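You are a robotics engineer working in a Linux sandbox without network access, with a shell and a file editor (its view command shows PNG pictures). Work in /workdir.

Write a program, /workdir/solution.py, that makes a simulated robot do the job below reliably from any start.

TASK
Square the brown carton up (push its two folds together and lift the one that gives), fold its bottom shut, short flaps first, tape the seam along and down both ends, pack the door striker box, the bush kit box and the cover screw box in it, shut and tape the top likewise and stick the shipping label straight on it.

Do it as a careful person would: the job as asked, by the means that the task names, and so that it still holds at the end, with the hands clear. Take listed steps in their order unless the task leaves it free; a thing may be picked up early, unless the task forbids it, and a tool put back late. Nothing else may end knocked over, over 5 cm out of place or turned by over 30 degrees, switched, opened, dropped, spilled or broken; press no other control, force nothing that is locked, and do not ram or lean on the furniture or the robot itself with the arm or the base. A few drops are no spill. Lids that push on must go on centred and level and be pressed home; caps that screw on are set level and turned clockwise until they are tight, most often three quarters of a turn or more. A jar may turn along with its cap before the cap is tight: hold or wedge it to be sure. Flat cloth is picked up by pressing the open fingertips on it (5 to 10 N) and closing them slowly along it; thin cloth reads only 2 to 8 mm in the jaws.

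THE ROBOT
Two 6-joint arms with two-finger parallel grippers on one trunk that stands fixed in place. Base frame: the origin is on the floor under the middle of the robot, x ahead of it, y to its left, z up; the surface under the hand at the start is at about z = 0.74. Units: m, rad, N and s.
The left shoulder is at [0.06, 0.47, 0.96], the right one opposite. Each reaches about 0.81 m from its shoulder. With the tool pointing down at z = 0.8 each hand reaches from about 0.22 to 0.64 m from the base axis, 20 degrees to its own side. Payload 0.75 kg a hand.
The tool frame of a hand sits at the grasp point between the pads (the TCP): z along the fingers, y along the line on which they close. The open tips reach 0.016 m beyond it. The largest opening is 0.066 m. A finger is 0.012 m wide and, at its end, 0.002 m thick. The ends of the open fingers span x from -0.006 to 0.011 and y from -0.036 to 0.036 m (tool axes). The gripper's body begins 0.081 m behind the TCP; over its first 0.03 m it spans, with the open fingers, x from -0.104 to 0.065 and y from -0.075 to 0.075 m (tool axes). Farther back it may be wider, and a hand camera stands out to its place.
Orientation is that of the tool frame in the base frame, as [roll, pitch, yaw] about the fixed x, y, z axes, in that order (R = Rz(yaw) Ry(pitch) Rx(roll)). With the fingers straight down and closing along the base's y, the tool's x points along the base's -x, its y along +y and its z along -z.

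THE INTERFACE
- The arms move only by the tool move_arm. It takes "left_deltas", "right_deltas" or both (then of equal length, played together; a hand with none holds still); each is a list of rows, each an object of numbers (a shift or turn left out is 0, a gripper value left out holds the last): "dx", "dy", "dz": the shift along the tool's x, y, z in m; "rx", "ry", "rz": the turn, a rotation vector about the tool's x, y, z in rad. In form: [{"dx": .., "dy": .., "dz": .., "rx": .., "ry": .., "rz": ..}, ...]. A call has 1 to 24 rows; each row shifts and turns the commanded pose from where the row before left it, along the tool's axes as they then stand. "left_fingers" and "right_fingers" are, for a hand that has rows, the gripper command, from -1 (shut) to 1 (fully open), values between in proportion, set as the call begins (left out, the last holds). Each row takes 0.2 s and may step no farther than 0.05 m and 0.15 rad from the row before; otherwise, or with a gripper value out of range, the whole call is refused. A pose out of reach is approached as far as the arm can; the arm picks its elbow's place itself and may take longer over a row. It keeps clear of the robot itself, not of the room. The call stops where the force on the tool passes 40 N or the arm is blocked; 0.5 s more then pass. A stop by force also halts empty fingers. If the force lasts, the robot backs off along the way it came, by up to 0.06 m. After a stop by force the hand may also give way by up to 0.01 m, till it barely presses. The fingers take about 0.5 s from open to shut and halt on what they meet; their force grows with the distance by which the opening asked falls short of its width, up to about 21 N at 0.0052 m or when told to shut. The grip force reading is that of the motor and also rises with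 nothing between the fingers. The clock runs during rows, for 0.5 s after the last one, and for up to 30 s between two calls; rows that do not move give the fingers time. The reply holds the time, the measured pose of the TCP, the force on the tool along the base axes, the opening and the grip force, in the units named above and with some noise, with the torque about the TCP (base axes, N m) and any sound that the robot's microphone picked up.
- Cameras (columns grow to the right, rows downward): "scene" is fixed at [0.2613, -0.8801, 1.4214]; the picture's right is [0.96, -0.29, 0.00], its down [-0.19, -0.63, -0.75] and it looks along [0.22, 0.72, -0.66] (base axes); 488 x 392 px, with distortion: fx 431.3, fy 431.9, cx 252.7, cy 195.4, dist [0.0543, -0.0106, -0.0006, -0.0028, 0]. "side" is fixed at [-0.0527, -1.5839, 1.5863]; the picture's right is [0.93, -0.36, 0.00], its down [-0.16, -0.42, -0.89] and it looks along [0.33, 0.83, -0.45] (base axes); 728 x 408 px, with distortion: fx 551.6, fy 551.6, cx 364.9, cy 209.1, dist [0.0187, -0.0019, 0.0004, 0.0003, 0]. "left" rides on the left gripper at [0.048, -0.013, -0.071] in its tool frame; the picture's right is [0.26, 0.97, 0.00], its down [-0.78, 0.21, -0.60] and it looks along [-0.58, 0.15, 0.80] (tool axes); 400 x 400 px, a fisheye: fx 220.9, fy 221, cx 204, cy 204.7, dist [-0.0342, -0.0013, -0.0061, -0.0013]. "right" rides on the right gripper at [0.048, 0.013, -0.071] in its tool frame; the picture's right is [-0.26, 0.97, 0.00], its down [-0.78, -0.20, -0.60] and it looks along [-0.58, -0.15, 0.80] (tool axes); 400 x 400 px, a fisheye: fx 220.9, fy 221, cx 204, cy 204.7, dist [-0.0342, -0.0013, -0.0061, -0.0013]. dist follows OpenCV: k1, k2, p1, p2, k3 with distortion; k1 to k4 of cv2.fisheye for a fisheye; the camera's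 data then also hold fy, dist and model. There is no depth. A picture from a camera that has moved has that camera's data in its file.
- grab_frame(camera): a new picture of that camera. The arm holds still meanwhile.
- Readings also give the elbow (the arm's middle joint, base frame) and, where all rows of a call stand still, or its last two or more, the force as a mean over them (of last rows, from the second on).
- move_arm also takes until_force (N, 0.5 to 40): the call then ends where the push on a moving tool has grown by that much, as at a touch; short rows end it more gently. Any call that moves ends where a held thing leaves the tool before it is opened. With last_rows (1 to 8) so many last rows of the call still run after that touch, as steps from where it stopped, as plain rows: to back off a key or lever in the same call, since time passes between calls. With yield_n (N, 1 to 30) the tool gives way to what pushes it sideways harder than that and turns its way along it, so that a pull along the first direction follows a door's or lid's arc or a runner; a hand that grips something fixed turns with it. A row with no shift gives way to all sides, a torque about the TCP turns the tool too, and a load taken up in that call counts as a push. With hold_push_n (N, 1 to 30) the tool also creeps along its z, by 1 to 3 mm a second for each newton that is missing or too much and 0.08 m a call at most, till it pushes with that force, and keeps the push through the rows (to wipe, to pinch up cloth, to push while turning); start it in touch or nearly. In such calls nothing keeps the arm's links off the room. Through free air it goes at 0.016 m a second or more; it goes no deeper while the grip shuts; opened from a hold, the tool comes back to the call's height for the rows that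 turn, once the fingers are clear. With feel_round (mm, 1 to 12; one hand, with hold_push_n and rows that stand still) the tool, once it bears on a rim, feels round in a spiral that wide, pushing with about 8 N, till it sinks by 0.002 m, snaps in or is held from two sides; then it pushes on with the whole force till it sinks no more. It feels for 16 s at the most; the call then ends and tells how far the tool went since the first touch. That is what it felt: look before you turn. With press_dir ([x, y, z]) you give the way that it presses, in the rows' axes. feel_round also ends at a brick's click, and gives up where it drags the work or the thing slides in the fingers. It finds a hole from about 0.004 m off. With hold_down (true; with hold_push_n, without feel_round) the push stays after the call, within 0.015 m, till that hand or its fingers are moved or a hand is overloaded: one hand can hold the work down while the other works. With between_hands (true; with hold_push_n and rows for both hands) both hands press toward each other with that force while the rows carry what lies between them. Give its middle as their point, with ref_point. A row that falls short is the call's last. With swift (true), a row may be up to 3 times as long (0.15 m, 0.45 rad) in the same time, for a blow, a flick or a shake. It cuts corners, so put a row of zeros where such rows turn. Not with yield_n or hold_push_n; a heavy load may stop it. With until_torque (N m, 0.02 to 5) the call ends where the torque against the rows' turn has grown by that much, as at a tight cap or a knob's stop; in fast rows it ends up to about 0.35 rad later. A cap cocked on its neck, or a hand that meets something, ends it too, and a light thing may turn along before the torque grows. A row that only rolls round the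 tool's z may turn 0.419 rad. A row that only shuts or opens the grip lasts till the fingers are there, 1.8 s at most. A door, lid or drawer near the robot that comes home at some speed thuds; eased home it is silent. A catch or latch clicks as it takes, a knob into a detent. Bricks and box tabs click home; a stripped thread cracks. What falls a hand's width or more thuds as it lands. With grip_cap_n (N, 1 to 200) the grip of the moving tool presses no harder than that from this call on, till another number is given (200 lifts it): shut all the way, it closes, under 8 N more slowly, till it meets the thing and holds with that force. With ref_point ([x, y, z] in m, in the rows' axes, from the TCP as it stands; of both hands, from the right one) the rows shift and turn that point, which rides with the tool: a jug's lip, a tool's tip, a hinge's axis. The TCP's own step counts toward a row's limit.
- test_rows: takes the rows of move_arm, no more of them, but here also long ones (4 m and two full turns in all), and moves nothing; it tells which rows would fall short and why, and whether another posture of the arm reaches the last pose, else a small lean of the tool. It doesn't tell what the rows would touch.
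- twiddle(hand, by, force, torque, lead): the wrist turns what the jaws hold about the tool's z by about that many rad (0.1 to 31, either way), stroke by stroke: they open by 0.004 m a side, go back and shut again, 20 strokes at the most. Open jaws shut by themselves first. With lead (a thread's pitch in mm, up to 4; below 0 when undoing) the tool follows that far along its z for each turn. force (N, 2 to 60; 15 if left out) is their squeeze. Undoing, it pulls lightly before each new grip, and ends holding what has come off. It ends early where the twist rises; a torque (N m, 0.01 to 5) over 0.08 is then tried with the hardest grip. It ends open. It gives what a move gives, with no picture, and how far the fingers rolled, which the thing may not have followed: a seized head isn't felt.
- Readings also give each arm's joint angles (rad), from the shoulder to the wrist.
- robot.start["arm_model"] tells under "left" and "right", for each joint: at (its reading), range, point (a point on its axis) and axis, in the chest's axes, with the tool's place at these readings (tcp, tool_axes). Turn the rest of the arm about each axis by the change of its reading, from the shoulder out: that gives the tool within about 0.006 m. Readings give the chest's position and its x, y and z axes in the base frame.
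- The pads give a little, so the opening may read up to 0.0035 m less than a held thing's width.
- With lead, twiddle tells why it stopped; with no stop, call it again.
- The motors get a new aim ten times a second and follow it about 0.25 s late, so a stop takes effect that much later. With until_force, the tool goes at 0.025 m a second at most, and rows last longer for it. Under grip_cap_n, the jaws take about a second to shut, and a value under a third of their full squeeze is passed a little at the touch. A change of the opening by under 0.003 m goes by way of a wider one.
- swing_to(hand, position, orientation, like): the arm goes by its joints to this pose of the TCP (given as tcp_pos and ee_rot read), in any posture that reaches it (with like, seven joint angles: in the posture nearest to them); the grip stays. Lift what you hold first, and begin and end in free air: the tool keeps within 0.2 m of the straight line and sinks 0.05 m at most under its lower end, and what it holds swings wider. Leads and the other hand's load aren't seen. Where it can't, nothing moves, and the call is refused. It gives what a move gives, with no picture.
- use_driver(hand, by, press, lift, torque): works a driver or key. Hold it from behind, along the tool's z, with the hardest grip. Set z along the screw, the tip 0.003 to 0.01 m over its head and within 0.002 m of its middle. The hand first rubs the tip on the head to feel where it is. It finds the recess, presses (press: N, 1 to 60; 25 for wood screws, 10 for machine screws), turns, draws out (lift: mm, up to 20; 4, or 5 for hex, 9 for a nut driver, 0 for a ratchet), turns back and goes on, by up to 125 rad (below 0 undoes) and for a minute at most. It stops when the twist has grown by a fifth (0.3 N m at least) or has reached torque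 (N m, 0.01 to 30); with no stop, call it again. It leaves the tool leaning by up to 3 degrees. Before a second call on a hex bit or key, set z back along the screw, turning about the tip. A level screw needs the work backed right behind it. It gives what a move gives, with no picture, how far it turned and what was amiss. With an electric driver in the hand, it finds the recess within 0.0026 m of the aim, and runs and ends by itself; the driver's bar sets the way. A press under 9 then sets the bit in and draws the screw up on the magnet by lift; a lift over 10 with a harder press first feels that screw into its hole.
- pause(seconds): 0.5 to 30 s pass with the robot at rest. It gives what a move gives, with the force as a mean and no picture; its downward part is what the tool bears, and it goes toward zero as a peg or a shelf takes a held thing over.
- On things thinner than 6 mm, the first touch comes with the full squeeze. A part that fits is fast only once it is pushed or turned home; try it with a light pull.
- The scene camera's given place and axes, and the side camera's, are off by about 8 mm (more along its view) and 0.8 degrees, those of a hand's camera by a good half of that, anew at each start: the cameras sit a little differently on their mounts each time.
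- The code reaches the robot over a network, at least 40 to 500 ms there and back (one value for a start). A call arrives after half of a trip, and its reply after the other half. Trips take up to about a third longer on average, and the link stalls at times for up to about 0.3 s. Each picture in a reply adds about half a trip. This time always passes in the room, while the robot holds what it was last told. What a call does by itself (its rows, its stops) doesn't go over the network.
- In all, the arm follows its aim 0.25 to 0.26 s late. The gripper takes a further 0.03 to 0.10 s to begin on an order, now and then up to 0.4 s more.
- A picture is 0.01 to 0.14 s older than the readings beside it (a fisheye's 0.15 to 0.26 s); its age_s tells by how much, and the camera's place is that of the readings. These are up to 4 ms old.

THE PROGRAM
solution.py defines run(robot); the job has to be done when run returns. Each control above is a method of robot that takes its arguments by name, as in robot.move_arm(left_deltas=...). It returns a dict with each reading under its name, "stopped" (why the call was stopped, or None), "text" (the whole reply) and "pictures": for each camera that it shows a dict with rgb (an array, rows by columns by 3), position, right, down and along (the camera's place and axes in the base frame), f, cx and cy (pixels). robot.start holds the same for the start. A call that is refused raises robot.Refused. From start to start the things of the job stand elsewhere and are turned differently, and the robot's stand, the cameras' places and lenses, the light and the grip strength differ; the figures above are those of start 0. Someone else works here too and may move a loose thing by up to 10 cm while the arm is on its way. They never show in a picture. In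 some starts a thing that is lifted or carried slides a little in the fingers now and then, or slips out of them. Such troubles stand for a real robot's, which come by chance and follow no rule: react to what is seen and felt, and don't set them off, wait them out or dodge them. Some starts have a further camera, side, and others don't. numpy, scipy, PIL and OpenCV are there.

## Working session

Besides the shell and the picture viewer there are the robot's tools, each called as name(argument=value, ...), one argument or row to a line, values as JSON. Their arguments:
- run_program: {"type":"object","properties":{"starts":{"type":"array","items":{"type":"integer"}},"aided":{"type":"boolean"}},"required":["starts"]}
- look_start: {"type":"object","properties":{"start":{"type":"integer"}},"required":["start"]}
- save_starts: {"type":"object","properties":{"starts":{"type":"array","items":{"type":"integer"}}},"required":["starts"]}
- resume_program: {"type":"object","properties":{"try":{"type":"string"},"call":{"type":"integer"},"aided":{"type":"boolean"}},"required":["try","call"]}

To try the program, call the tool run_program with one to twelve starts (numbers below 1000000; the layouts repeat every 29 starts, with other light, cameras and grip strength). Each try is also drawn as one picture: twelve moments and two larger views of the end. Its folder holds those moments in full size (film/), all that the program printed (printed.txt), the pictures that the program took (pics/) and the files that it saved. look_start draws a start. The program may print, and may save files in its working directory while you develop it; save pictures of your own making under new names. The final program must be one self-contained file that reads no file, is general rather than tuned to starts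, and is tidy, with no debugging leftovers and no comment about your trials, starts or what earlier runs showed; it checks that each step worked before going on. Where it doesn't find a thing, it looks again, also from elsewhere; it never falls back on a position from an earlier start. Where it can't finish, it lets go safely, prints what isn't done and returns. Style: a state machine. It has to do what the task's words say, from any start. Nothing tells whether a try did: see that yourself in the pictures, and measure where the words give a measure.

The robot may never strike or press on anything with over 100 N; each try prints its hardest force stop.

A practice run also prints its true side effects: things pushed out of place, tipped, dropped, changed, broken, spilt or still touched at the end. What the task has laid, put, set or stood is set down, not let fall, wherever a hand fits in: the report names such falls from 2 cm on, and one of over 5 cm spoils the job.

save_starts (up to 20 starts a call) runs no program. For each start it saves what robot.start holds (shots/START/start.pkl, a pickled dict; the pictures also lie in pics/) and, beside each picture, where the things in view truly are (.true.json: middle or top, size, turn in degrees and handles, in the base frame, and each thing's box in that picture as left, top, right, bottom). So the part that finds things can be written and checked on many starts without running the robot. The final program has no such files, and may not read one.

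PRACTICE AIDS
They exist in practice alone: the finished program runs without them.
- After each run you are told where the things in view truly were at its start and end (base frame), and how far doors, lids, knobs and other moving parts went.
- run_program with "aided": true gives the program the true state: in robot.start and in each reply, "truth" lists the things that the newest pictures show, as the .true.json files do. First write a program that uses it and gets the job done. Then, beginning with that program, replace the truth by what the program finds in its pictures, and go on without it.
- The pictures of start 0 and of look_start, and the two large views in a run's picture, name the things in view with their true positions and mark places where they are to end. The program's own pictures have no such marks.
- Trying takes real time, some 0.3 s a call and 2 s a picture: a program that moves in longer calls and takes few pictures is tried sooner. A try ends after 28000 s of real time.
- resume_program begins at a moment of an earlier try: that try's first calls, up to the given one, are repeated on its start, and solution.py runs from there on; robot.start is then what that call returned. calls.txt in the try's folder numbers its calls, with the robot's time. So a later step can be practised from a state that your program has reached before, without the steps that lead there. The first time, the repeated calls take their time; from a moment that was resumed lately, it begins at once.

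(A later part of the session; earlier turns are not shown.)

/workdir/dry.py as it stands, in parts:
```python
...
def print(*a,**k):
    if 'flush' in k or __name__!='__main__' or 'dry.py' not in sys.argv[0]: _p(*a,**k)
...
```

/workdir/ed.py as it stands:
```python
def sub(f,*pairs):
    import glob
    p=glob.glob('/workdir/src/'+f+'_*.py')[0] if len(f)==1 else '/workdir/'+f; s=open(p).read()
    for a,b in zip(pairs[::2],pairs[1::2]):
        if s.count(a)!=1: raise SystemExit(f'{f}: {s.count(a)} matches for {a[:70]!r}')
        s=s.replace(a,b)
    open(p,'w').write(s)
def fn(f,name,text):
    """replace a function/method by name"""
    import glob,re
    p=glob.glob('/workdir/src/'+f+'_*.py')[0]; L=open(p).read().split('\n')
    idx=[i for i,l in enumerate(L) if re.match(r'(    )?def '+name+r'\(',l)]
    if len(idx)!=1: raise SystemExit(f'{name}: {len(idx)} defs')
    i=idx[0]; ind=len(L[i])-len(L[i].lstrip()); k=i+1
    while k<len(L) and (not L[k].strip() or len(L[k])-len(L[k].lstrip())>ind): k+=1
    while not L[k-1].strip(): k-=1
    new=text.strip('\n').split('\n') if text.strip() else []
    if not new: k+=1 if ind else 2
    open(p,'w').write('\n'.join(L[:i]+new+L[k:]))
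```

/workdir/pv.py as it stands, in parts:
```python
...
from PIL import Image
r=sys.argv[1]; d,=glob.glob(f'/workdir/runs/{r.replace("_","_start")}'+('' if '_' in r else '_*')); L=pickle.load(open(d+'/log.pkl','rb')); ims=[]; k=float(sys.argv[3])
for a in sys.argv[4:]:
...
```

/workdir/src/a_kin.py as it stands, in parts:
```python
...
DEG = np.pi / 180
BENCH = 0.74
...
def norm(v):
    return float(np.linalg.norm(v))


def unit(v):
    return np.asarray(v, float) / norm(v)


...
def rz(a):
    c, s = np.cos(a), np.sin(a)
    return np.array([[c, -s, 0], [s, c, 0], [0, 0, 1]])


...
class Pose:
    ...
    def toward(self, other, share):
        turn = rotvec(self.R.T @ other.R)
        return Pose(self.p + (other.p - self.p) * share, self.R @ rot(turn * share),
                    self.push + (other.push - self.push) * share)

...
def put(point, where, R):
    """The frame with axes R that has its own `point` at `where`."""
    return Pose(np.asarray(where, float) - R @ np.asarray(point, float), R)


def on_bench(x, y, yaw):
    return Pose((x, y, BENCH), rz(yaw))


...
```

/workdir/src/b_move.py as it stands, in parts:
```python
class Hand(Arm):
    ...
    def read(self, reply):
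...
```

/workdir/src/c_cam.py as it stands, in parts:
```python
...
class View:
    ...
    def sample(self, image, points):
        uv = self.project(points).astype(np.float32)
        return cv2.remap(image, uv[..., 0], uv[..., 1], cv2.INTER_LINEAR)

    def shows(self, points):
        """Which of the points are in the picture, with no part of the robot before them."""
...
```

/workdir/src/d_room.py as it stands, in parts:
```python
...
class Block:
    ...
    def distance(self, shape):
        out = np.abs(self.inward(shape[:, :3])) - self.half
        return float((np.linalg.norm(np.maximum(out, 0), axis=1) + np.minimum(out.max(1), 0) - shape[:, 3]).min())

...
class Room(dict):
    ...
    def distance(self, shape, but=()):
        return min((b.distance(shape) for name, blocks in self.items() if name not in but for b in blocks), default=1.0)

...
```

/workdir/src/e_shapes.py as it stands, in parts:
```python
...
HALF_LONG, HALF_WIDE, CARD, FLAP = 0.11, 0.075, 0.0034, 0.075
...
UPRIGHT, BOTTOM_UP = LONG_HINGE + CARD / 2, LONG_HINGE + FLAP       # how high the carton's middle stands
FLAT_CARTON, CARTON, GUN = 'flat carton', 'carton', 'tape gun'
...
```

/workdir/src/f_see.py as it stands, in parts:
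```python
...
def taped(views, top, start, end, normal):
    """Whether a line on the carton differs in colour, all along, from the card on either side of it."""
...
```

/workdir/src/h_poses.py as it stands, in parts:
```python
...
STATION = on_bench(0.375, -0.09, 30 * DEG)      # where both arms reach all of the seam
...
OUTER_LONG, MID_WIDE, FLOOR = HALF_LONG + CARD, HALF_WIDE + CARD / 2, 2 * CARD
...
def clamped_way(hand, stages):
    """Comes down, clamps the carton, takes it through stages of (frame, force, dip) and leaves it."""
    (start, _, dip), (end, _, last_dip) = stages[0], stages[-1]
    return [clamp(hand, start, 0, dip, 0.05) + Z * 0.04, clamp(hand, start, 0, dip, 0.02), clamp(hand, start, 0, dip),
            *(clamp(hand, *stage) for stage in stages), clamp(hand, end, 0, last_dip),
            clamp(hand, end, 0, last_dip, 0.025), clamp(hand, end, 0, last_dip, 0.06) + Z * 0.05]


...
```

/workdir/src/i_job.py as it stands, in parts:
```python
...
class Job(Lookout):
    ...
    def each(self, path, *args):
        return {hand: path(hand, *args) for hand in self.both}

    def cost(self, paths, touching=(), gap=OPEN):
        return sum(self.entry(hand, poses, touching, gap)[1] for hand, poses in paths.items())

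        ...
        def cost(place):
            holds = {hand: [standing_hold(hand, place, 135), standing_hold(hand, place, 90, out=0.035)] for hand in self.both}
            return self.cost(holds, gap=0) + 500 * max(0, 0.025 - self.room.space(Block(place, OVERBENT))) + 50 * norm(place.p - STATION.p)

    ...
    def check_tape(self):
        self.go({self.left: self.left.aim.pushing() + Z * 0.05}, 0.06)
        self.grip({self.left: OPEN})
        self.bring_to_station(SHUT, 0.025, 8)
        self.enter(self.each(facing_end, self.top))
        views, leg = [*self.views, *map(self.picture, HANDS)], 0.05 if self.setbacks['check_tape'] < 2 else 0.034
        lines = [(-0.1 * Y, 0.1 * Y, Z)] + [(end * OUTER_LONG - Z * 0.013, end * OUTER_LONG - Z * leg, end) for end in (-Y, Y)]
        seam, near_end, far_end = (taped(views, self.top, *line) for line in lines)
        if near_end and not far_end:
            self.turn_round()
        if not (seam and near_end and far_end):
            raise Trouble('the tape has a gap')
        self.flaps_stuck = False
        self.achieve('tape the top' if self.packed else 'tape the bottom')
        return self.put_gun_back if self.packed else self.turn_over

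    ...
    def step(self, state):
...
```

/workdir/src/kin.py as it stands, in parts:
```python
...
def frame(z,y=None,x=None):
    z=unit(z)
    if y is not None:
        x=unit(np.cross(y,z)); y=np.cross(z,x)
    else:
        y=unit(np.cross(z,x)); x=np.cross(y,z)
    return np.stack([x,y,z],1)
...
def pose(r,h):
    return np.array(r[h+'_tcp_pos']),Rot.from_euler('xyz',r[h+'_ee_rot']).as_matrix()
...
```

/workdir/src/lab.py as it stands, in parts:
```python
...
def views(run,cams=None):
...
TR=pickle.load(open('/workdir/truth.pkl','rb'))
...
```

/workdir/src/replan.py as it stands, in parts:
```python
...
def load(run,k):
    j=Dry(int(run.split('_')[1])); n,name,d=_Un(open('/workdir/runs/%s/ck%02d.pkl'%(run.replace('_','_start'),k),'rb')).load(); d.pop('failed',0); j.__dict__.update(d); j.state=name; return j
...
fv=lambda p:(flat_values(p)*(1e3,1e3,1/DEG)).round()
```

View /workdir/v/m.png

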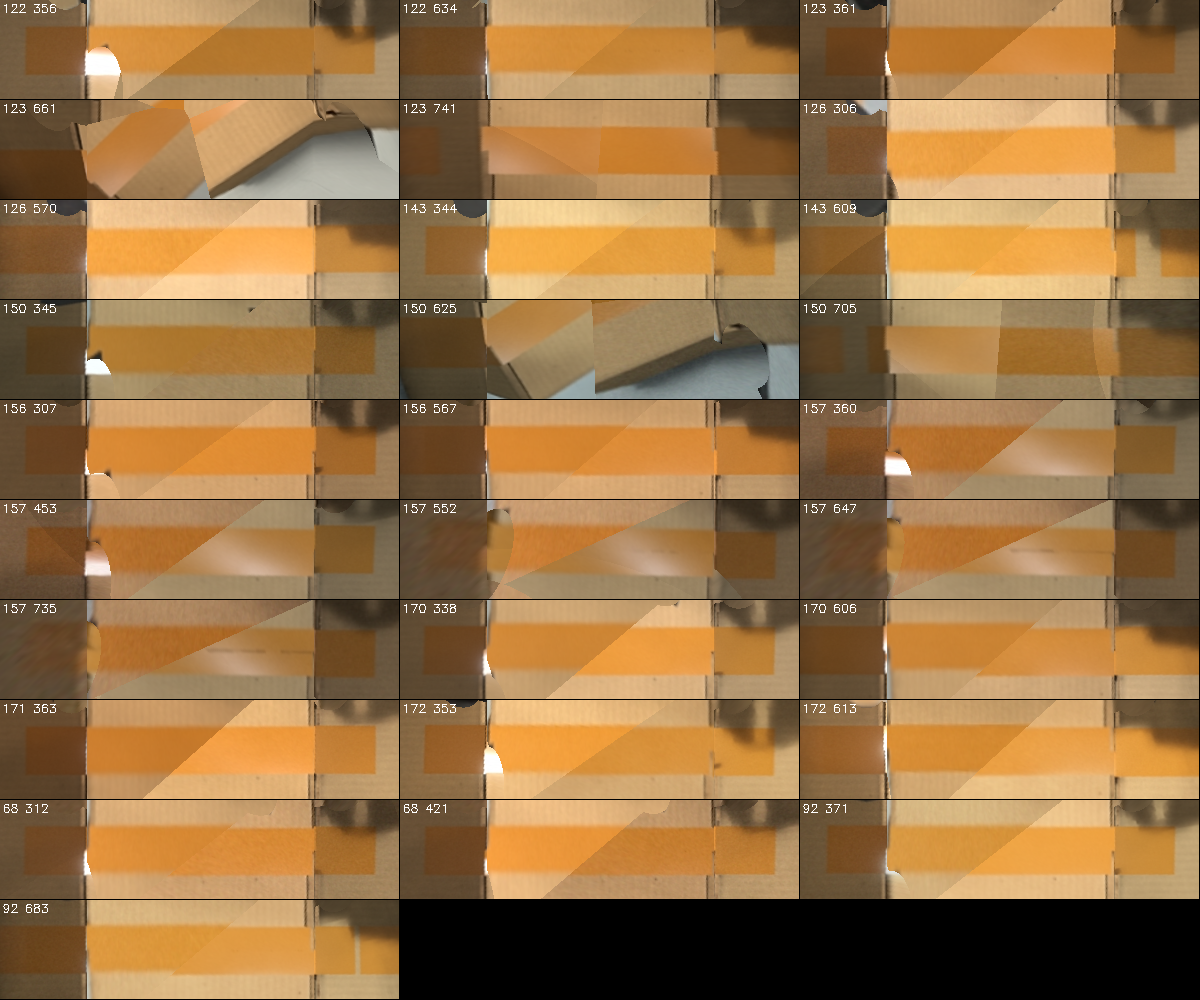

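```bash
cd /workdir; export OMP_NUM_THREADS=1 OPENBLAS_NUM_THREADS=1; sed -i "s/L=pickle.load(open(d+'\/log.pkl','rb'));/L=[l for l in pickle.load(open(d+'\/log.pkl','rb')) if 'pic' in l];/" pv.py; ./pv.py 110_68 5 0.65 308-329 && echo ok; cat src/replan.py; cat src/wrap.py | head -120
```

```text
ok
exec(open('/workdir/src/plan_view.py').read().split("if __name__")[0]); print=_p
class _Un(pickle.Unpickler):
    def persistent_load(s,n): return globals()[n]
def load(run,k):
    j=Dry(int(run.split('_')[1])); n,name,d=_Un(open('/workdir/runs/%s/ck%02d.pkl'%(run.replace('_','_start'),k),'rb')).load(); d.pop('failed',0); j.__dict__.update(d); j.state=name; return j
Dev=Dry
fv=lambda p:(flat_values(p)*(1e3,1e3,1/DEG)).round()


# ================= development wrapper =================
import pickle, time, sys, types, traceback, os, io
np.set_printoptions(linewidth=220, suppress=True)
class _Pk(pickle.Pickler):
    def persistent_id(s,o):
        if isinstance(o,type) and globals().get(o.__name__) is o and o.__module__==Pose.__module__: return o.__name__
class _Un(pickle.Unpickler):
    def persistent_load(s,n): return globals()[n]
class Proxy:
    def __init__(s,r): s.r=r; s.start=r.start; s.Refused=r.Refused; s.n=0; s.last=None; s.T={}; s.t0=time.time(); s.t=r.start['t']
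    def __getattr__(s,k):
        def f(**a):
            if time.time()-s.t0>float(CFG.get('limit',1300)) and k not in('grab_frame','pause'): raise KeyboardInterrupt('DEV real-time limit')
            s.n+=1
            if int(CFG.get('skip',0)): CFG['skip']=int(CFG['skip'])-1; return s.start
            try: s.last=getattr(s.r,k)(**a)
            except s.Refused as e: s.n-=1; k=='swing_to' or print('   REFUSED',k,str(e)[:150]); raise
            s.t=s.last.get('t',s.t)
            for t in s.last.get('truth') or []: s.T[t['name']]=t
            return s.last
        return f
def _tr(T):
    o=[]
    for t in sorted(T or [],key=lambda t:t['name']):
        n=t['name']
        if 'now' in t:
            if abs(t['now'])>=1 and n[-9:]!='back wall': o.append(''.join(w[0] for w in n.split()[2:])+'=%g'%t['now'])
        elif n=='brown carton': o.append(f"yaw{t['yaw']:g} tilt{t['tilt']}")
        elif n=='brown carton inside': o.append('in'+str(t.get('centre') or t.get('top')).replace(' ',''))
        elif 'tape' in n and 'gun' not in n: o.append(str({k:v for k,v in t.items() if k!='box'})[:200])
    return ' '.join(o)
def _i(v,k=1): return '('+','.join('%d'%round(x*k) for x in v)+')'
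HANDLE_T=vec(-0.0934,-0.0170,0.0000)
class Dev(Job):
    def __init__(s,robot):
        super().__init__(Proxy(robot)); s.log=[]; s.t0=time.time(); s.name=''; s.k=0
    def take(s,reply):
        moved=s.__dict__.pop('moved')
        aims={h:h.aim for h in moved}; gaps={h:h.gap for h in moved}
        super().take(reply)
        extra=[l[:160] for l in reply['text'].split('\n') if l and not l.startswith(('t:','left_','right_','chest','right joints','left joints','stops so far'))]
        stack=traceback.extract_stack()
        line=[f.lineno-LINE0 for f in stack if f.filename==Job.run.__code__.co_filename and LINE0<f.lineno<LINE1][-1:]
        text=' '.join(['  #%d L%s'%(s.robot.n,line[0] if line else ''),*(h.side[0]+_i(aims[h].p,1e3)+'e'+_i(h.at.p-aims[h].p,1e3)+'F'+_i(h.force)+'g%.1f'%(h.gap*1e3) for h in moved),*extra])
        kind=''.join(f.name[0] for f in stack if f.name in('travel','settle'))
        if moved:
            with open('moves.txt','a') as f: f.write(text+' '+kind+'\n')
            s.log.append(dict(kind='move',n=s.robot.n,state=s.name,q={k:h.q for k,h in s.hands.items()},at={k:(h.at.p,h.at.R) for k,h in s.hands.items()}))
        if moved and s.name in CFG.get('v','') and not kind or reply['stopped'] or any('heard' in l and l.replace('rip','').strip(' ,')!='heard:' or 'short' in l for l in extra): print(text)
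    def picture(s,cam):
        v=super().picture(cam); s.logpic(cam,v.pose); return v
    def logpic(s,cam,pose=None):
        r=s.robot.last; pose=pose or s.right.at@s.right.lens
        s.log.append(dict(kind='pic',cam=cam,n=s.robot.n,state=s.name,pic=r['pictures'][cam],truth=r.get('truth'),q={k:h.q for k,h in s.hands.items()},errors={k:h.errors for k,h in s.hands.items()},gap={k:h.gap for k,h in s.hands.items()},mount=(pose.p,pose.R)))
    def snap(s,*cams):
        for c in cams or ['scene']: s.picture(c)
        print('  #%d T'%s.robot.n,_tr(s.robot.last.get('truth')))
    def true_gun(s):
        t={t['name']:t for t in s.robot.last.get('truth') or []}.get('red tape gun')
        if not t: return None
        g=s.right.at@s.gun_grip.inv; c=vec(*t['centre'])
        def miss(v): R=rot(v)@g.R; return np.r_[(c+R@HANDLE_T-t['handles'][0])/.0005,(np.arccos(np.clip(R[2,2],-1,1))/DEG-t['tilt'])/.4,wrap(np.arctan2(R[1,0],R[0,0])-t['yaw']*DEG)/DEG/.4*np.hypot(*R[:2,0]),v/.1]
        return Pose(c,rot(least_squares(miss,np.zeros(3)).x)@g.R)
    def say(s,t,pic=True):
        o=''
        if pic:
            View(s.robot.grab_frame(camera=RIGHT)['pictures'][RIGHT]); s.logpic(RIGHT); g=s.true_gun(); i=s.robot.T.get('brown carton inside')
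            if g:
                top=Pose((*(i.get('centre') or i['top'])[:2],s.top.p[2]),s.top.R); e=(s.right.at@s.gun_grip.inv).inv@g
                o='true'+_i(top.inv(g(ROLLER)),1e3)+' rot'+_i(rotvec(e.R)/DEG)
        print('   %-7s'%t,_i(s.roller_at(),1e3),o,'F'+_i(s.top.R.T@s.right.force),'g%.1f'%(s.right.gap*1e3),s.heard*(t=='roll'))
    nf=0
    def trouble(s):
        s.nf+=1; print('   at',type(sys.exc_info()[1]).__name__,[(f.name,f.lineno-LINE0) for f in traceback.extract_tb(sys.exc_info()[2])][1:4]); s.snap(*s.fixed,*HANDS); s.k+=1; s.save('trouble'); print('[%d] trouble #%d'%(s.k,s.robot.n))
    def err(s,name):
        t=s.robot.T.get({FLAT_CARTON:'brown carton',GUN:'red tape gun','label':'shipping label'}.get(name,name)); p=s.places.get(name)
        if t and p is not None: return _i(p.p[:2]-t['centre'][:2],1e3)+'%.1f'%(wrap(p.yaw-(t['yaw']+90*(name=='label'))*DEG,np.pi*(1+(name in(FLAT_CARTON,GUN))))/DEG)
    def measure(s,name,views):
        ok=super().measure(name,views); p=s.places[name]; print('  #%d measure'%s.robot.n,name,ok,_i(p.p[:2],1e3),'%.0f'%(p.yaw/DEG),'err',s.err(name)); return ok
    def measure_carton(s,views,*a,**k):
        ok=super().measure_carton(views,*a,**k); p=s.places[CARTON]
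        print('  #%d carton'%s.robot.n,ok,_i(p.p[:2],1e3),'%.1f'%(p.yaw/DEG),'op%.0f'%(s.opening/DEG),_i(s.flaps/DEG),'| T',_tr(s.robot.last.get('truth'))); return ok
    def learn_arms(s):
        super().learn_arms(); print('  learnt',s.err(FLAT_CARTON),*(_i(h.errors,1e3) for h in s.both))
    def save(s,name):
        d={k:v for k,v in s.__dict__.items() if k not in('robot','log','t0','reply')}; d['failed']=s.name if name=='trouble' else s.failed and s.failed.__name__
        with open('ck%02d.pkl'%s.k,'wb') as f: _Pk(f).dump((s.robot.n,name,d))
        pickle.dump(s.log,open('log.pkl','wb'))
    def step(s,state):
        s.k+=1; s.name=state.__name__; s.save(s.name)
        print('[%d] %s #%d t%.0f r%.0f'%(s.k,s.name,s.robot.n,s.robot.t,time.time()-s.t0))
        if s.k>s.k0+1 and s.name in CFG.get('stop','').split(',') or s.nf>int(CFG.get('fails',0)): s.snap(*s.fixed); return None
        return super().step(state)
HOOK
def run(robot):
    o=sys.stdout; sys.stdout=open('out.txt','w',buffering=1); j=Dev(robot); state=None
    try:
        if robot.start['t']>0:
            n,name,d=_Un(open('/workdir/resume.pkl','rb')).load(); j.__dict__.update(d); j.robot.n=n; j.k-=1; j.failed=getattr(j,d['failed'] or j.name); name=name.replace('trouble','recover')
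            for h in j.both:
                if 'skip' not in CFG and norm(h.reading.p-robot.start[h.side+'_tcp_pos'])>0.004: raise Exception('STATE MISMATCH %s'%[_i(robot.start[h.side+'_tcp_pos']-h.reading.p,1e3) for h in j.both])
                h.read(robot.start)
            state=getattr(j,CFG.get('at',name))
        j.k0=j.k; j.nf=0; state=state or j.survey
        while state: state=j.step(state)
    except BaseException:
        print('\n'.join(l[:170] for l in traceback.format_exc(limit=-4).split('\n') if '^^' not in l)); j.snap(*j.fixed); j.k+=1; j.save('end'); print('[%d] end #%d'%(j.k,j.robot.n))
    finally:
        pickle.dump(j.log,open('log.pkl','wb')); print('END t%.0f r%.0f'%(j.robot.t,time.time()-j.t0),'left:',len(j.goals)); sys.stdout=o
```

View /workdir/v/m.png

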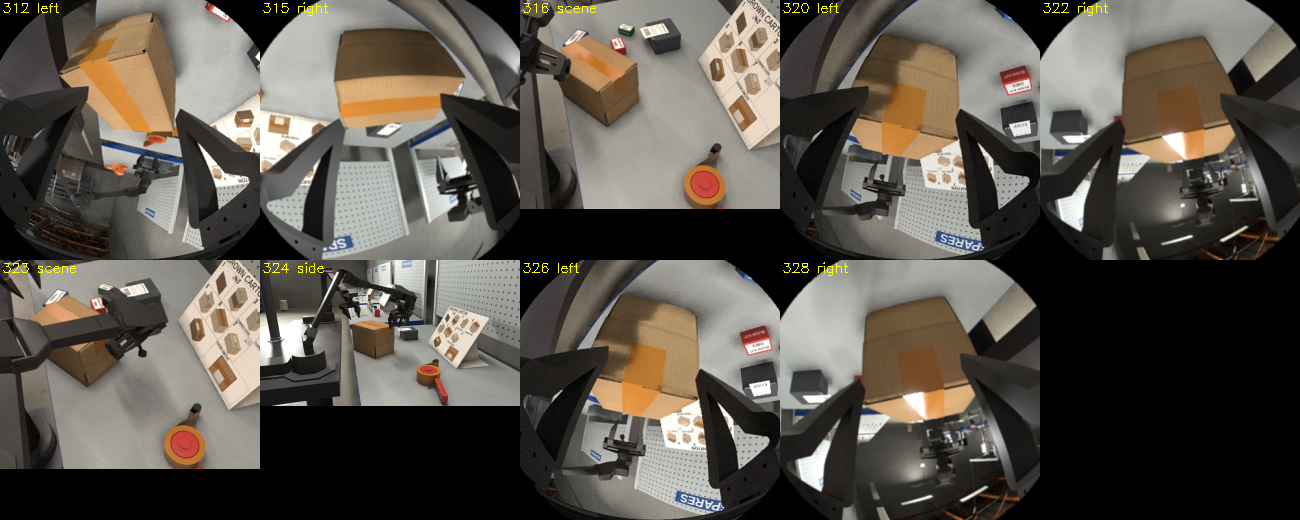

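```bash
cd /workdir; export OMP_NUM_THREADS=1 OPENBLAS_NUM_THREADS=1; ./pv.py 110_68 2 1.6 316:330,0,488,220 320:170,200,330,320 && echo ok
```

```text
ok
```

View /workdir/v/m.png

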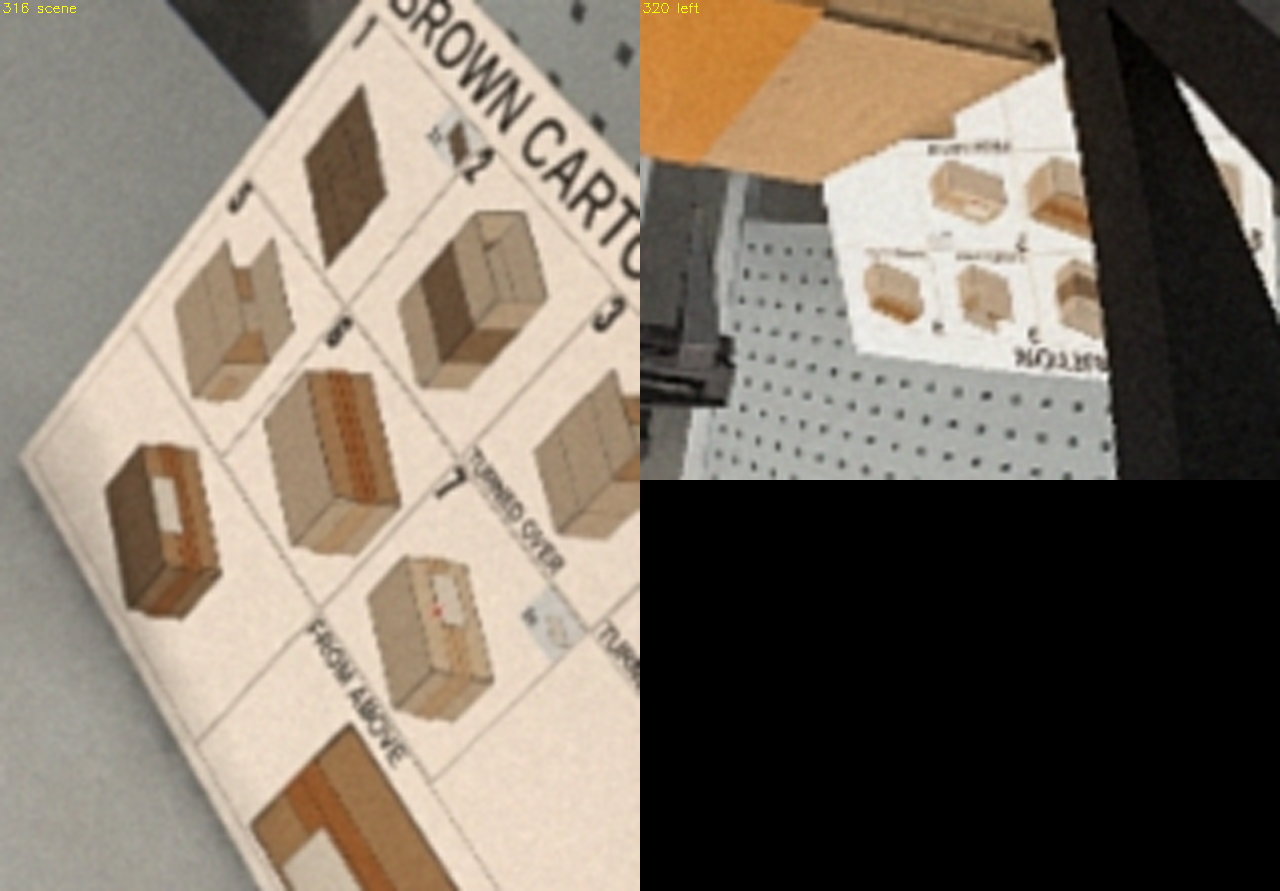

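```bash
cd /workdir; export OMP_NUM_THREADS=1 OPENBLAS_NUM_THREADS=1; cat > prof.py <<'E'
# prof.py RUN: collects the views of every tape check into v/checks_RUN.pkl-like list CH
exec(open('/workdir/src/lab.py').read())
import re
def checks(run):
    for d in sorted(glob.glob(f'/workdir/runs/{run}_*')):
        V=[v for v in views(d.split('/')[-1]) if v.state=='check_tape']; t=open(d+'/out.txt').read()
        for m in re.finditer(r'#(\d+) carton True \((-?\d+),(-?\d+)\) (-?[\d.]+) .*\n   taped',t):
            n,x,y,a=map(float,m.groups()); up='] pack #' not in t[:m.start()]
            g=[v for v in V if v.n<=n][-3:]+[v for v in V if v.n>n][:2]
            yield d.split('start')[1]+('b' if up else 't'),g,on_bench(x/1e3,y/1e3,a*DEG)+Z*((BOTTOM_UP if up else UPRIGHT)+UPRIGHT)
def profile(views, top, start, end, normal):
    across, found = np.outer((-0.04, -0.033, -0.014, -0.008, 0.008, 0.014, 0.033, 0.04), X), []
    logs = [np.log(cv2.GaussianBlur(view.rgb.astype(np.float32), (0, 0), 1) + 5) for view in views]
    for spot in np.linspace(start, end, 21):
        points, contrasts = top(spot + across), []
        for view, log in zip(views, logs):
            if view.shows(points).all() and unit(view.pose.p - top(spot)) @ top.R @ normal > 0.3:
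                colours = view.sample(log, points[None])[0]
                hues = colours[:, ::2] - colours[:, 1:2]
                contrasts.append(min(norm(hues[2:6].mean(0) - side.mean(0)) for side in (hues[:2], hues[6:])))
        found.append(max(contrasts,default=-.01))
    return np.array(found)
if __name__=='__main__':
    for name,g,top in checks(sys.argv[1]):
        for k,line in enumerate([(-0.1 * Y, 0.1 * Y, Z)] + [(end * OUTER_LONG - Z * 0.013, end * OUTER_LONG - Z * .053, end) for end in (-Y, Y)]):
            p=profile(g,top,*line); q=p[p>=0]
            if q.min()<0.75*np.median(q) or len(q)<21: print('%5s'%name,'SNF'[k],*('%2d'%(c*100) if c>=0 else ' .' for c in p))
E
python3 prof.py 110
```

```text
 122t N 28 29 31 34 35 35 36 37 39 39 39 40 40 41 41 43 43 42 43 43 44
 123b S 61 61 61 61 62 63 63 64 64 64 64 65 64 64 65 64 45 47 48 49 55
 123b N 37 37 39  .  .  .  .  . 40 41 41 41 40 40 40 40 41 41 41 41 40
 123t S 61 61 61 62 63 63 63 63 64 65 65 65 64 64 64 63 62 61 61 29 54
 123t N  .  .  .  .  .  .  .  .  . 40 40 39 39 39 40 40 39 40 40 40 41
 123t F  0  1  1  0  0  1  1  1  1  0  0  0  1  1  2  5  8 26 40 42 41
 123t N 39  .  .  .  .  .  .  . 39 39 39 39 39 39 39 39 38 38 39 39 39
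 126b N  .  .  .  .  .  .  .  .  .  .  . 27 27 27 28 28 28 29 28 28 29
 126t S 58 58 58 58 59 60 60 61 61 61 61 60 59 59 59 57 56 56 55 54 40
 126t N  .  .  .  .  .  .  .  .  .  . 30 31 31 32 34 33 33 34 35 36 37
 143b N  .  .  .  .  .  .  .  . 33 34 35 35 35 35 35 37 38 38 37 37 37
 143t N  .  .  .  .  .  .  .  .  .  . 42 42 44 44 44 45 45 45 45 46 47
 143t F 52 47 40 31 22 13  6  2  0  1  1  1  2  1  3  6  9 18 35 39 40
 143t N  .  .  .  .  .  .  .  . 40 41 42 43 43 44 44 45 46 46 47 48 49
 143t F 49 47 46 45 45 45 44 42 41 51 50 48 48 46 29 20 19 20 36 39 40
 150b N 27  .  .  .  .  .  .  .  .  .  .  . 36 36 37 38 38 40 39 39 40
 150t S 60 59 59 59 59 60 61 61 61 61 61 61 60 60 58 58 57 56 57 53 38
 150t N  .  .  .  .  .  .  .  .  .  .  .  .  . 38 37 37 37 37 37 37 38
 150t F 41 36 30 24 17 11  6  3  1  0  0  0  1  2  5  8 12 23 41 47 46
 150t N 36  .  .  .  .  .  .  .  .  .  . 37 36 36 37 37 36 36 36 36 35
 150t F 35 35 34 33 32 32 31 30 28 50 48 48 49 48 47 47 47 46 46 45 44
 157b S 46 47 55 54 56 58 58 56 57 57 59 57 58 56 56 56 15 19 23 28 46
 157b S 46 49 54 57 57 57 57 57 59 61 60 60 58 59 58 57 57 19 23 29 48
 157b N 41 41 41 30 29 29 29 30 42 40 41 42 41 43 42 43 46 47 44 44 44
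 171b S 60 60 61 61 62 63 61 59 59 60 59 59 58 58 57 56 56 53 43 43 46
 171b N 22 22 22 21 21 21 31 31 31 31 31 32 32 33 33 34 35 35 35 34 34
 171t N 22 22 21 21 20 20 34 34 35 35 36 36 37 37 38 39 39 40 39 40 41
 171t F 49 49 50 50 47 26 17  8  2  0  1  1  0  0  1  2  1  4 27 45 48
 171t N 21 19 19 19 19 19 19 19 36 37 37 37 38 39 39 39 39 39 40 41 41
 172t S 58 57 57 58 59 59 60 60 60 60 60 59 58 59 57 57 57 55 55 54 36
 172t N 20 22 24 26 28 30 30 32 34 34 35 36 36 38 39 40 41 41 41 42 43
  68b S 57 61 60 59 58 56 57 57 57 58 56 57 56 56 55 55 54  5 53 53 57
  68t F  1  1  0  4 10 18 25 32 37 38 51 50 49 48 47 48 50 48 46 48 49
  92b N  .  .  .  .  .  .  . 34 35 35 35 35 35 36 37 38 39 41 40 41 43
  92t N 35  .  .  . 40 39 39 40 41 42 43 42 43 43 43 43 43 45 44 44 44
  92t F 48 47 46 45 44 43 42 50 50 51 51 50 50 48 28 21 19 21 42 47 46
```

```bash
cd /workdir; export OMP_NUM_THREADS=1 OPENBLAS_NUM_THREADS=1; python3 - <<'E'
import re
s=open('prof.py').read()
a=s.index('def profile'); b=s.index("if __name__")
s=s[:a]+'''def profile(views, top, start, end, normal):
    across, found = np.outer((-0.014, -0.008, 0.008, 0.014, 0.033, 0.04), X), []
    logs = [np.log(cv2.GaussianBlur(view.rgb.astype(np.float32), (0, 0), 1) + 5) for view in views]
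    for spot in np.linspace(start, end, 21):
        contrasts = []
        for view, log in zip(views, logs):
            sides = [view.sample(log, points[None])[0] for points in (top(spot + across), top(spot - across)) if view.shows(points).all()]
            steps = [colours[:4].mean(0) - colours[4:].mean(0) for colours in sides]
            if steps and unit(view.pose.p - top(spot)) @ top.R @ normal > 0.3 and min(step[1] for step in steps) < GL:
                contrasts.append(min(norm(step[::2] - step[1]) for step in steps))
        found.append(max(contrasts,default=-.01))
    return np.array(found)
GL=0.06
'''+s[b:]
open('prof.py','w').write(s)
E
python3 prof.py 110
```

```text
 122t N 28 29 31 34 35 35 36 37 39 39 39 40 40 41 41 43 43 42 43 43 44
 123b S 61 61 61 61 62 63 63 64 64 64 64 65 64 64 65 64 45 47 48 49 55
 123t S 61 61 61 62 63 63 63 63 64 65 65 65 64 64 64 63 62 61 61 29 54
 123t F  0  1  1  0  0  1  1  1  1  0  0  0  1  1  2  5  8 26 40 42 41
 126t N 22 24 24 26 28 30 30 29 29 30 30 31 31 32 34 33 33 34 35 36 37
 143b N 26 27 29 30 31 32 32 33 33 34 35 35 35 35 35 37 38 38 37 37 37
 143t F 52 53 54 53 34 13  6  2  1  1  1  1  2  1  3  6  9 18 35 39 40
 143t F 50 51 52 52 53 53 54 54 55 51 50 48 48 46 29 20 19 20 36 39 40
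 150t S 60 59 59 59 59 60 61 61 61 61 61 61 60 60 58 58 57 56 57 53 38
 150t F 51 53 55 52 28 11  6  3  1  0  0  0  1  2  5  8 12 23 41 47 46
 157b S 46 56 55 54 56 58 58 56 57 57 59 57 58 56 56 56 56 19 23 28 46
 157b S 46 56 54 57 57 57 57 57 59 61 60 60 58 59 58 57 57 19 23 29 48
 171b S 60 60 61 61 62 63 61 59 59 60 59 59 58 58 57 56 56 53 43 43 46
 171t F 49 49 50 50 47 26 17  8  2  0  1  1  0  0  1  2  1  4 27 45 48
 172t S 58 57 57 58 59 59 60 60 60 60 60 59 58 59 57 57 57 55 55 54 36
 172t N 20 22 24 26 28 30 30 32 34 34 35 36 36 38 39 40 41 41 41 42 43
  68t F  1  1  0  4 10 39 53 52 52 54 51 50 49 48 47 48 50 48 46 48 49
  92t F 51 52 52 52 53 53 54 50 50 51 51 50 50 48 28 21 19 21 42 47 46
```

```bash
cd /workdir; export OMP_NUM_THREADS=1 OPENBLAS_NUM_THREADS=1; python3 - <<'E'
from ed import *
fn('f','taped','''def taped(views, top, start, end, normal, dip):
    """Whether a line on the carton differs in hue, all along, from the card beside it, and the contrast nowhere
    dips under a share of what it is before and after. Where the tape glares, a view tells nothing."""
    across, found = np.outer((-0.014, -0.008, 0.008, 0.014, 0.033, 0.04), X), []
    logs = [np.log(cv2.GaussianBlur(view.rgb.astype(np.float32), (0, 0), 1) + 5) for view in views]
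    for spot in np.linspace(start, end, 21):
        sides, contrasts = (top(spot + across), top(spot - across)), []
        for view, log in zip(views, logs):
            seen = [view.sample(log, points[None])[0] for points in sides if view.shows(points).all()]
            steps = [colours[:4].mean(0) - colours[4:].mean(0) for colours in seen]
            if any(step[1] < 0.06 for step in steps) and unit(view.pose.p - top(spot)) @ top.R @ normal > 0.3:
                contrasts.append(min(norm(step[::2] - step[1]) for step in steps))
        found += sorted(contrasts)[-1:]
    print('   taped', len(found), *('%.0f' % (c * 100) for c in np.percentile(found or [0], (0, 50))))  # DEV
    return len(found) > 3 and all(c > max(0.06, dip * min(max(found[:i + 1]), max(found[i:]))) for i, c in enumerate(found))
''')
sub('i',"lines = [(-0.1 * Y, 0.1 * Y, Z)] + [(end * OUTER_LONG - Z * 0.013, end * OUTER_LONG - Z * leg, end) for end in (-Y, Y)]",
 "lines = [(-0.1 * Y, 0.1 * Y, Z, 0)] + [(end * OUTER_LONG - Z * 0.013, end * OUTER_LONG - Z * leg, end, 0.6) for end in (-Y, Y)]",
 "0.05 if self.setbacks['check_tape'] < 2","0.053 if self.setbacks['check_tape'] < 2")
E
python3 - <<'E'
import sys; sys.argv=['x']
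exec(open('/workdir/prof.py').read().split("if __name__")[0])
print=lambda *a,**k: None if a and a[0]=='   taped' else __builtins__.print(*a,**k)
for name,g,top in checks('110'):
    print(name,''.join('+' if taped(g,top,*l) else '-' for l in [(-0.1 * Y, 0.1 * Y, Z, 0)] + [(end * OUTER_LONG - Z * 0.013, end * OUTER_LONG - Z * .053, end, 0.6) for end in (-Y, Y)]),end='; ')
E
python3 - <<'E'
import sys; sys.argv=['x']
exec(open('/workdir/src/replan.py').read())
j=load('110_143',31); print(j.state,{k:fv(p) for k,p in j.places.items() if p is not None})
j.left.push=np.zeros(3); j.room[CARTON]=[]
def spinning(hand, start, end, middle, reach, dip=55, part=.5):
    side, frames = -hand.sign * Y, (start.toward(end, s) + Z * (middle + 0.016) for s in np.linspace(0, 1, 3))
    return clamped_way(hand, [(put(side * OUTER_LONG, frame(side * reach), rz(frame.yaw *part)), 7, dip) for frame in frames])
for x,y in ((.375,-.09),(.375,-.12),(.375,-.15),(.36,-.12),(.39,-.12),(.39,-.06)):
  print(x,y,'room %.3f'%j.room.distance(np.array([[x,y,BENCH+.03, 0.145]]), ['bench', CARTON]))
  for dip in (55,40):
    for reach in (OUTER_LONG,HALF_WIDE+CARD):
        print('  ',dip,'%.2f'%reach,*('%d:%.0f'%(a,j.cost(j.each(spinning,on_bench(x,y,a*DEG),on_bench(x,y,a*DEG*.8),j.middle,reach,dip),gap=0)) for a in (-70,-60,-50,-40,40,50,60,70)))
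E
```

```text
122b +++; 122t +++; 123b +++; 123t ++-; 123t +++; 126b +++; 126t +++; 143b +++; 143t ++-; 143t ++-; 150b +++; 150t ++-; 150t +++; 156b +++; 156t +++; 157b +++; 157b +++; 170b +++; 170t +++; 171b +++; 171t ++-; 171t +++; 172b +++; 172t +++; 68b +++; 68b +++; 68t ++-; 92b +++; 92t ++-; check_tape {'leaflet': array([ 722., -353.,  -16.]), 'tape gun': array([ 572., -550.,   79.]), 'label': array([509.,  20.,  18.]), 'door striker box': array([338., 242.,   0.]), 'bush kit box': array([480., 280., -90.]), 'cover screw box': array([539., 181.,  20.]), 'carton': array([377., -92.,  30.])}
0.375 -0.09 room -0.029
   55 0.11 -70:inf -60:inf -50:inf -40:inf 40:2 50:2 60:3 70:4
   55 0.08 -70:inf -60:inf -50:3 -40:2 40:2 50:2 60:2 70:2
   40 0.11 -70:inf -60:inf -50:inf -40:inf 40:2 50:3 60:inf 70:inf
   40 0.08 -70:inf -60:inf -50:inf -40:inf 40:2 50:2 60:4 70:6
0.375 -0.12 room -0.010
   55 0.11 -70:inf -60:inf -50:inf -40:4 40:2 50:2 60:2 70:3
   55 0.08 -70:inf -60:inf -50:3 -40:2 40:2 50:2 60:2 70:2
   40 0.11 -70:inf -60:inf -50:inf -40:inf 40:2 50:4 60:inf 70:inf
   40 0.08 -70:inf -60:inf -50:inf -40:inf 40:2 50:4 60:5 70:6
0.375 -0.15 room 0.013
   55 0.11 -70:inf -60:inf -50:inf -40:4 40:2 50:2 60:2 70:3
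   55 0.08 -70:inf -60:inf -50:inf -40:3 40:2 50:2 60:2 70:2
   40 0.11 -70:inf -60:inf -50:inf -40:inf 40:2 50:5 60:inf 70:inf
   40 0.08 -70:inf -60:inf -50:inf -40:inf 40:2 50:5 60:5 70:6
0.36 -0.12 room 0.001
   55 0.11 -70:inf -60:inf -50:5 -40:3 40:2 50:2 60:3 70:4
   55 0.08 -70:inf -60:inf -50:2 -40:2 40:2 50:2 60:2 70:2
   40 0.11 -70:inf -60:inf -50:inf -40:inf 40:2 50:inf 60:inf 70:inf
   40 0.08 -70:inf -60:inf -50:inf -40:inf 40:2 50:4 60:6 70:inf
0.39 -0.12 room -0.020
   55 0.11 -70:inf -60:inf -50:inf -40:inf 40:2 50:2 60:2 70:2
   55 0.08 -70:inf -60:inf -50:inf -40:2 40:2 50:2 60:2 70:2
   40 0.11 -70:inf -60:inf -50:inf -40:inf 40:2 50:3 60:6 70:inf
   40 0.08 -70:inf -60:inf -50:inf -40:inf 40:2 50:4 60:5 70:5
0.39 -0.06 room -0.057
   55 0.11 -70:inf -60:inf -50:inf -40:inf 40:2 50:3 60:4 70:3
   55 0.08 -70:inf -60:inf -50:inf -40:4 40:2 50:2 60:2 70:3
   40 0.11 -70:inf -60:inf -50:inf -40:inf 40:2 50:2 60:4 70:inf
   40 0.08 -70:inf -60:inf -50:inf -40:inf 40:2 50:2 60:3 70:4
```

```bash
cd /workdir; export OMP_NUM_THREADS=1 OPENBLAS_NUM_THREADS=1; cat dry.py | head -70; python3 - <<'E'
import sys; sys.argv=['x']
exec(open('/workdir/src/replan.py').read())
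j=load('110_143',31)
j.left.push=np.zeros(3); j.room[CARTON]=[]
def spinning(hand, start, end, middle, reach, dip=55, part=.5):
    side, frames = -hand.sign * Y, (start.toward(end, s) + Z * (middle + 0.016) for s in np.linspace(0, 1, 3))
    return clamped_way(hand, [(put(side * OUTER_LONG, frame(side * reach), rz(frame.yaw *part)), 7, dip) for frame in frames])
for x,y in ((.375,-.09),(.36,-.13)):
  for dip,part in ((55,.5),(50,.6)):
    for reach in (OUTER_LONG,HALF_WIDE+CARD):
        print(x,y,dip,'%.2f'%reach,*('%d:%.0f/%.0f'%(a,*(j.cost({h:spinning(h,on_bench(x,y,a*DEG),on_bench(x,y,a*DEG*.8),j.middle,reach,dip,part)},gap=0) for h in j.both)) for a in (-40,-30,-20,70,80,90)))
print([ (s,np.round(np.array(TR[s]['shipping label']['centre'][:2])*1e3)) for s in range(29) if 'shipping label' in TR[s] and norm(np.array(TR[s]['shipping label']['centre'][:2])-STATION.p[:2])<.27])
E
```

```text
# kinematic dry run of the whole job on layouts: python3 dry.py 0 1 2 ... (-v)
exec(open('/workdir/src/lab.py').read())
import traceback; V='-v' in sys.argv; sys.argv=[a for a in sys.argv if a!='-v']
class Fake:
    class Refused(Exception): pass
GUNFIX={0:(0.484,-0.57),5:(0.484,-0.55),17:(0.484,-0.42),19:(0.484,-0.46),23:(0.484,-0.5),27:(0.484,-0.616),15:(0.43,-0.555)}
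class Dry(Job):
    def __init__(s,n):
        r=Fake(); seed=n; n%=29; r.start=pickle.load(open(f'/workdir/shots/{n}/start.pkl','rb')); super().__init__(r); s.n=n; s.notes=[]; s.rows=0; s.state=''
        T=TR[n]; P=lambda t,o=0: on_bench(*t['centre'][:2],(t['yaw']+o)*DEG); v=shot(n)
        s.true={k:P(T[k]) for k in BOXES}; s.true.update({FLAT_CARTON:P(T['brown carton']),'label':P(T['shipping label'],90),'leaflet':spot_leaflet(v) or on_bench(0.78,-0.2,0)})
        s.true[GUN]=on_bench(*GUNFIX[n],10*DEG) if n in GUNFIX else spot_gun(v)
        s.seed=seed; s.rng=np.random.default_rng(seed)
        if seed>57:
            R=Room({k:[Block(p,s.sizes[k])] if k in BOXES else bulk(k,p) for k,p in s.true.items()}); k=list(BOXES)[s.rng.integers(3)]
            for _ in range(50):
                p=s.true[k]@Pose(s.rng.uniform(-.06,.06,3)*(1,1,0),rz(s.rng.uniform(-.4,.4)))
                if R.space(Block(p,s.sizes[k]),[k])>.012 and p.p[0]>.28: s.true[k]=p; break
        for h in s.both: h.set_errors(np.random.default_rng(seed+1000*(h is s.left)).normal(size=16)*ARM_SPREAD*0.8)
    def warn(s,t):
        t=s.state[:12]+':'+t
        if t not in s.notes: s.notes.append(t)
    def tracks(s,paths,speed):
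        tr=super().tracks(paths,speed)
        for h,p in paths.items():
            p=p[-1] if isinstance(p,list) else p; lean=h.true_pose(tr[h][-1][0]).apart(p)[1]/DEG
            if lean>6: s.warn('%s lean%d'%(h.side[0],lean//3*3))
        return tr
    def play(s,tracks,grips=None,**o):
        s.heard='snap' if s.state=='cut_tape' else 'rip'
        for h,g in (grips or {}).items(): h.gap=g if g>0 else s.expect
        n=len(next(iter(tracks.values()))); s.rows+=n+3
        for i in range(n):
            for h,t in tracks.items(): h.command(*t[i]); h.q=h.goal.copy()
            if i%2==0:
                for h in tracks:
                    sh=s.shape(h)[PAST_ELBOW]
                    for k in ('stand','walls','label','leaflet',GUN):
                        if not(k==GUN and 'gun' in s.state or k=='label' and 'label' in s.state) and any(b.distance(sh)<-0.002 for b in s.room.get(k,[])): s.warn(h.side[0]+' hits '+k+(str(h.at.p.round(2))+str(np.argmin([min(b.distance(x[None]) for b in s.room[k]) for x in sh])) if V else ''))
                if between(s.shape(s.left),s.shape(s.right))<-0.005: s.warn('arms'+(str([h.q.round(1) for h in s.both]) if V else ''))
        return True
    def swing(s,h,q,splits=2): h.command(q); h.q=q.copy(); s.rows+=12; return True
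    def wait(s,t): s.rows+=t*5
    def settle(s,*h): pass
    def snap(s,*h): pass
    def say(s,*h): pass
    def lies_inside(s,n): return True
    def take_flap(s,h): s.grip({h:.003})
    def clamp_along(s,p,e,*g):
        if 'label' in s.state: s.notes.append('shift'+str(e.p[:2].round(2)))
        super().clamp_along(p,e,*g)
    def picture(s,c): s.rows+=4; s.pics+=1; return types.SimpleNamespace()
    pics=0; expect=0
    def search(s,name,spot,first=()): s.note(name,s.true[name])
    def measure(s,name,views): s.expect=s.sizes[name][1] if name in BOXES else 0.02 if name==GUN else 0; return True
    def measure_carton(s,v,l): s.expect=0; return True
    def learn_arms(s):
        global calibrate
        calibrate=lambda v,p,r:(types.SimpleNamespace(shares=np.ones(9)),p); super().learn_arms()
    def pick(s,h,name,g):
        if s.state=='make_room':
            s.notes.append('park-'+h.side[0]+name[0])
            if sum(n[:4]=='park' for n in s.notes)>7: raise Exception('endless parking')
        return super().pick(h,name,g)
    def push(s,name,plans):
        p=next(plans,(None,None)); s.expect=0
        if p[0]: d,a=p[1].apart(s.places[name]); s.notes.append('push-%s-%s(%d,%d)'%(name[0],''.join(h.side[0] for h in p[0]),d*1e3,a/DEG))
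        if len(s.notes)>14: raise Exception('endless')
        if p[0] and s.seed>28: p=p[0],p[1]@Pose(s.rng.normal(size=3)*(.004,.004,0),rz(s.rng.normal()*(.09 if name in BOXES else .03)))
        return super().push(name,iter([p] if p[0] else []))
0.375 -0.09 55 0.11 -40:inf/2 -30:2/1 -20:0/1 70:3/1 80:3/1 90:3/inf
0.375 -0.09 55 0.08 -40:0/1 -30:0/1 -20:0/1 70:1/1 80:1/1 90:1/1
0.375 -0.09 50 0.11 -40:inf/2 -30:2/1 -20:0/1 70:inf/1 80:inf/inf 90:inf/inf
0.375 -0.09 50 0.08 -40:1/1 -30:0/1 -20:0/1 70:2/1 80:3/1 90:inf/inf
0.36 -0.13 55 0.11 -40:1/1 -30:0/1 -20:0/1 70:3/1 80:3/1 90:3/1
0.36 -0.13 55 0.08 -40:0/1 -30:0/1 -20:0/1 70:1/1 80:2/1 90:2/1
0.36 -0.13 50 0.11 -40:1/2 -30:0/1 -20:0/1 70:inf/1 80:inf/1 90:inf/inf
0.36 -0.13 50 0.08 -40:1/1 -30:0/1 -20:0/1 70:3/1 80:inf/1 90:inf/1
[(0, array([594., -36.])), (9, array([575.,  57.])), (12, array([590.,  11.])), (25, array([505., 102.])), (27, array([504.,  21.]))]
```

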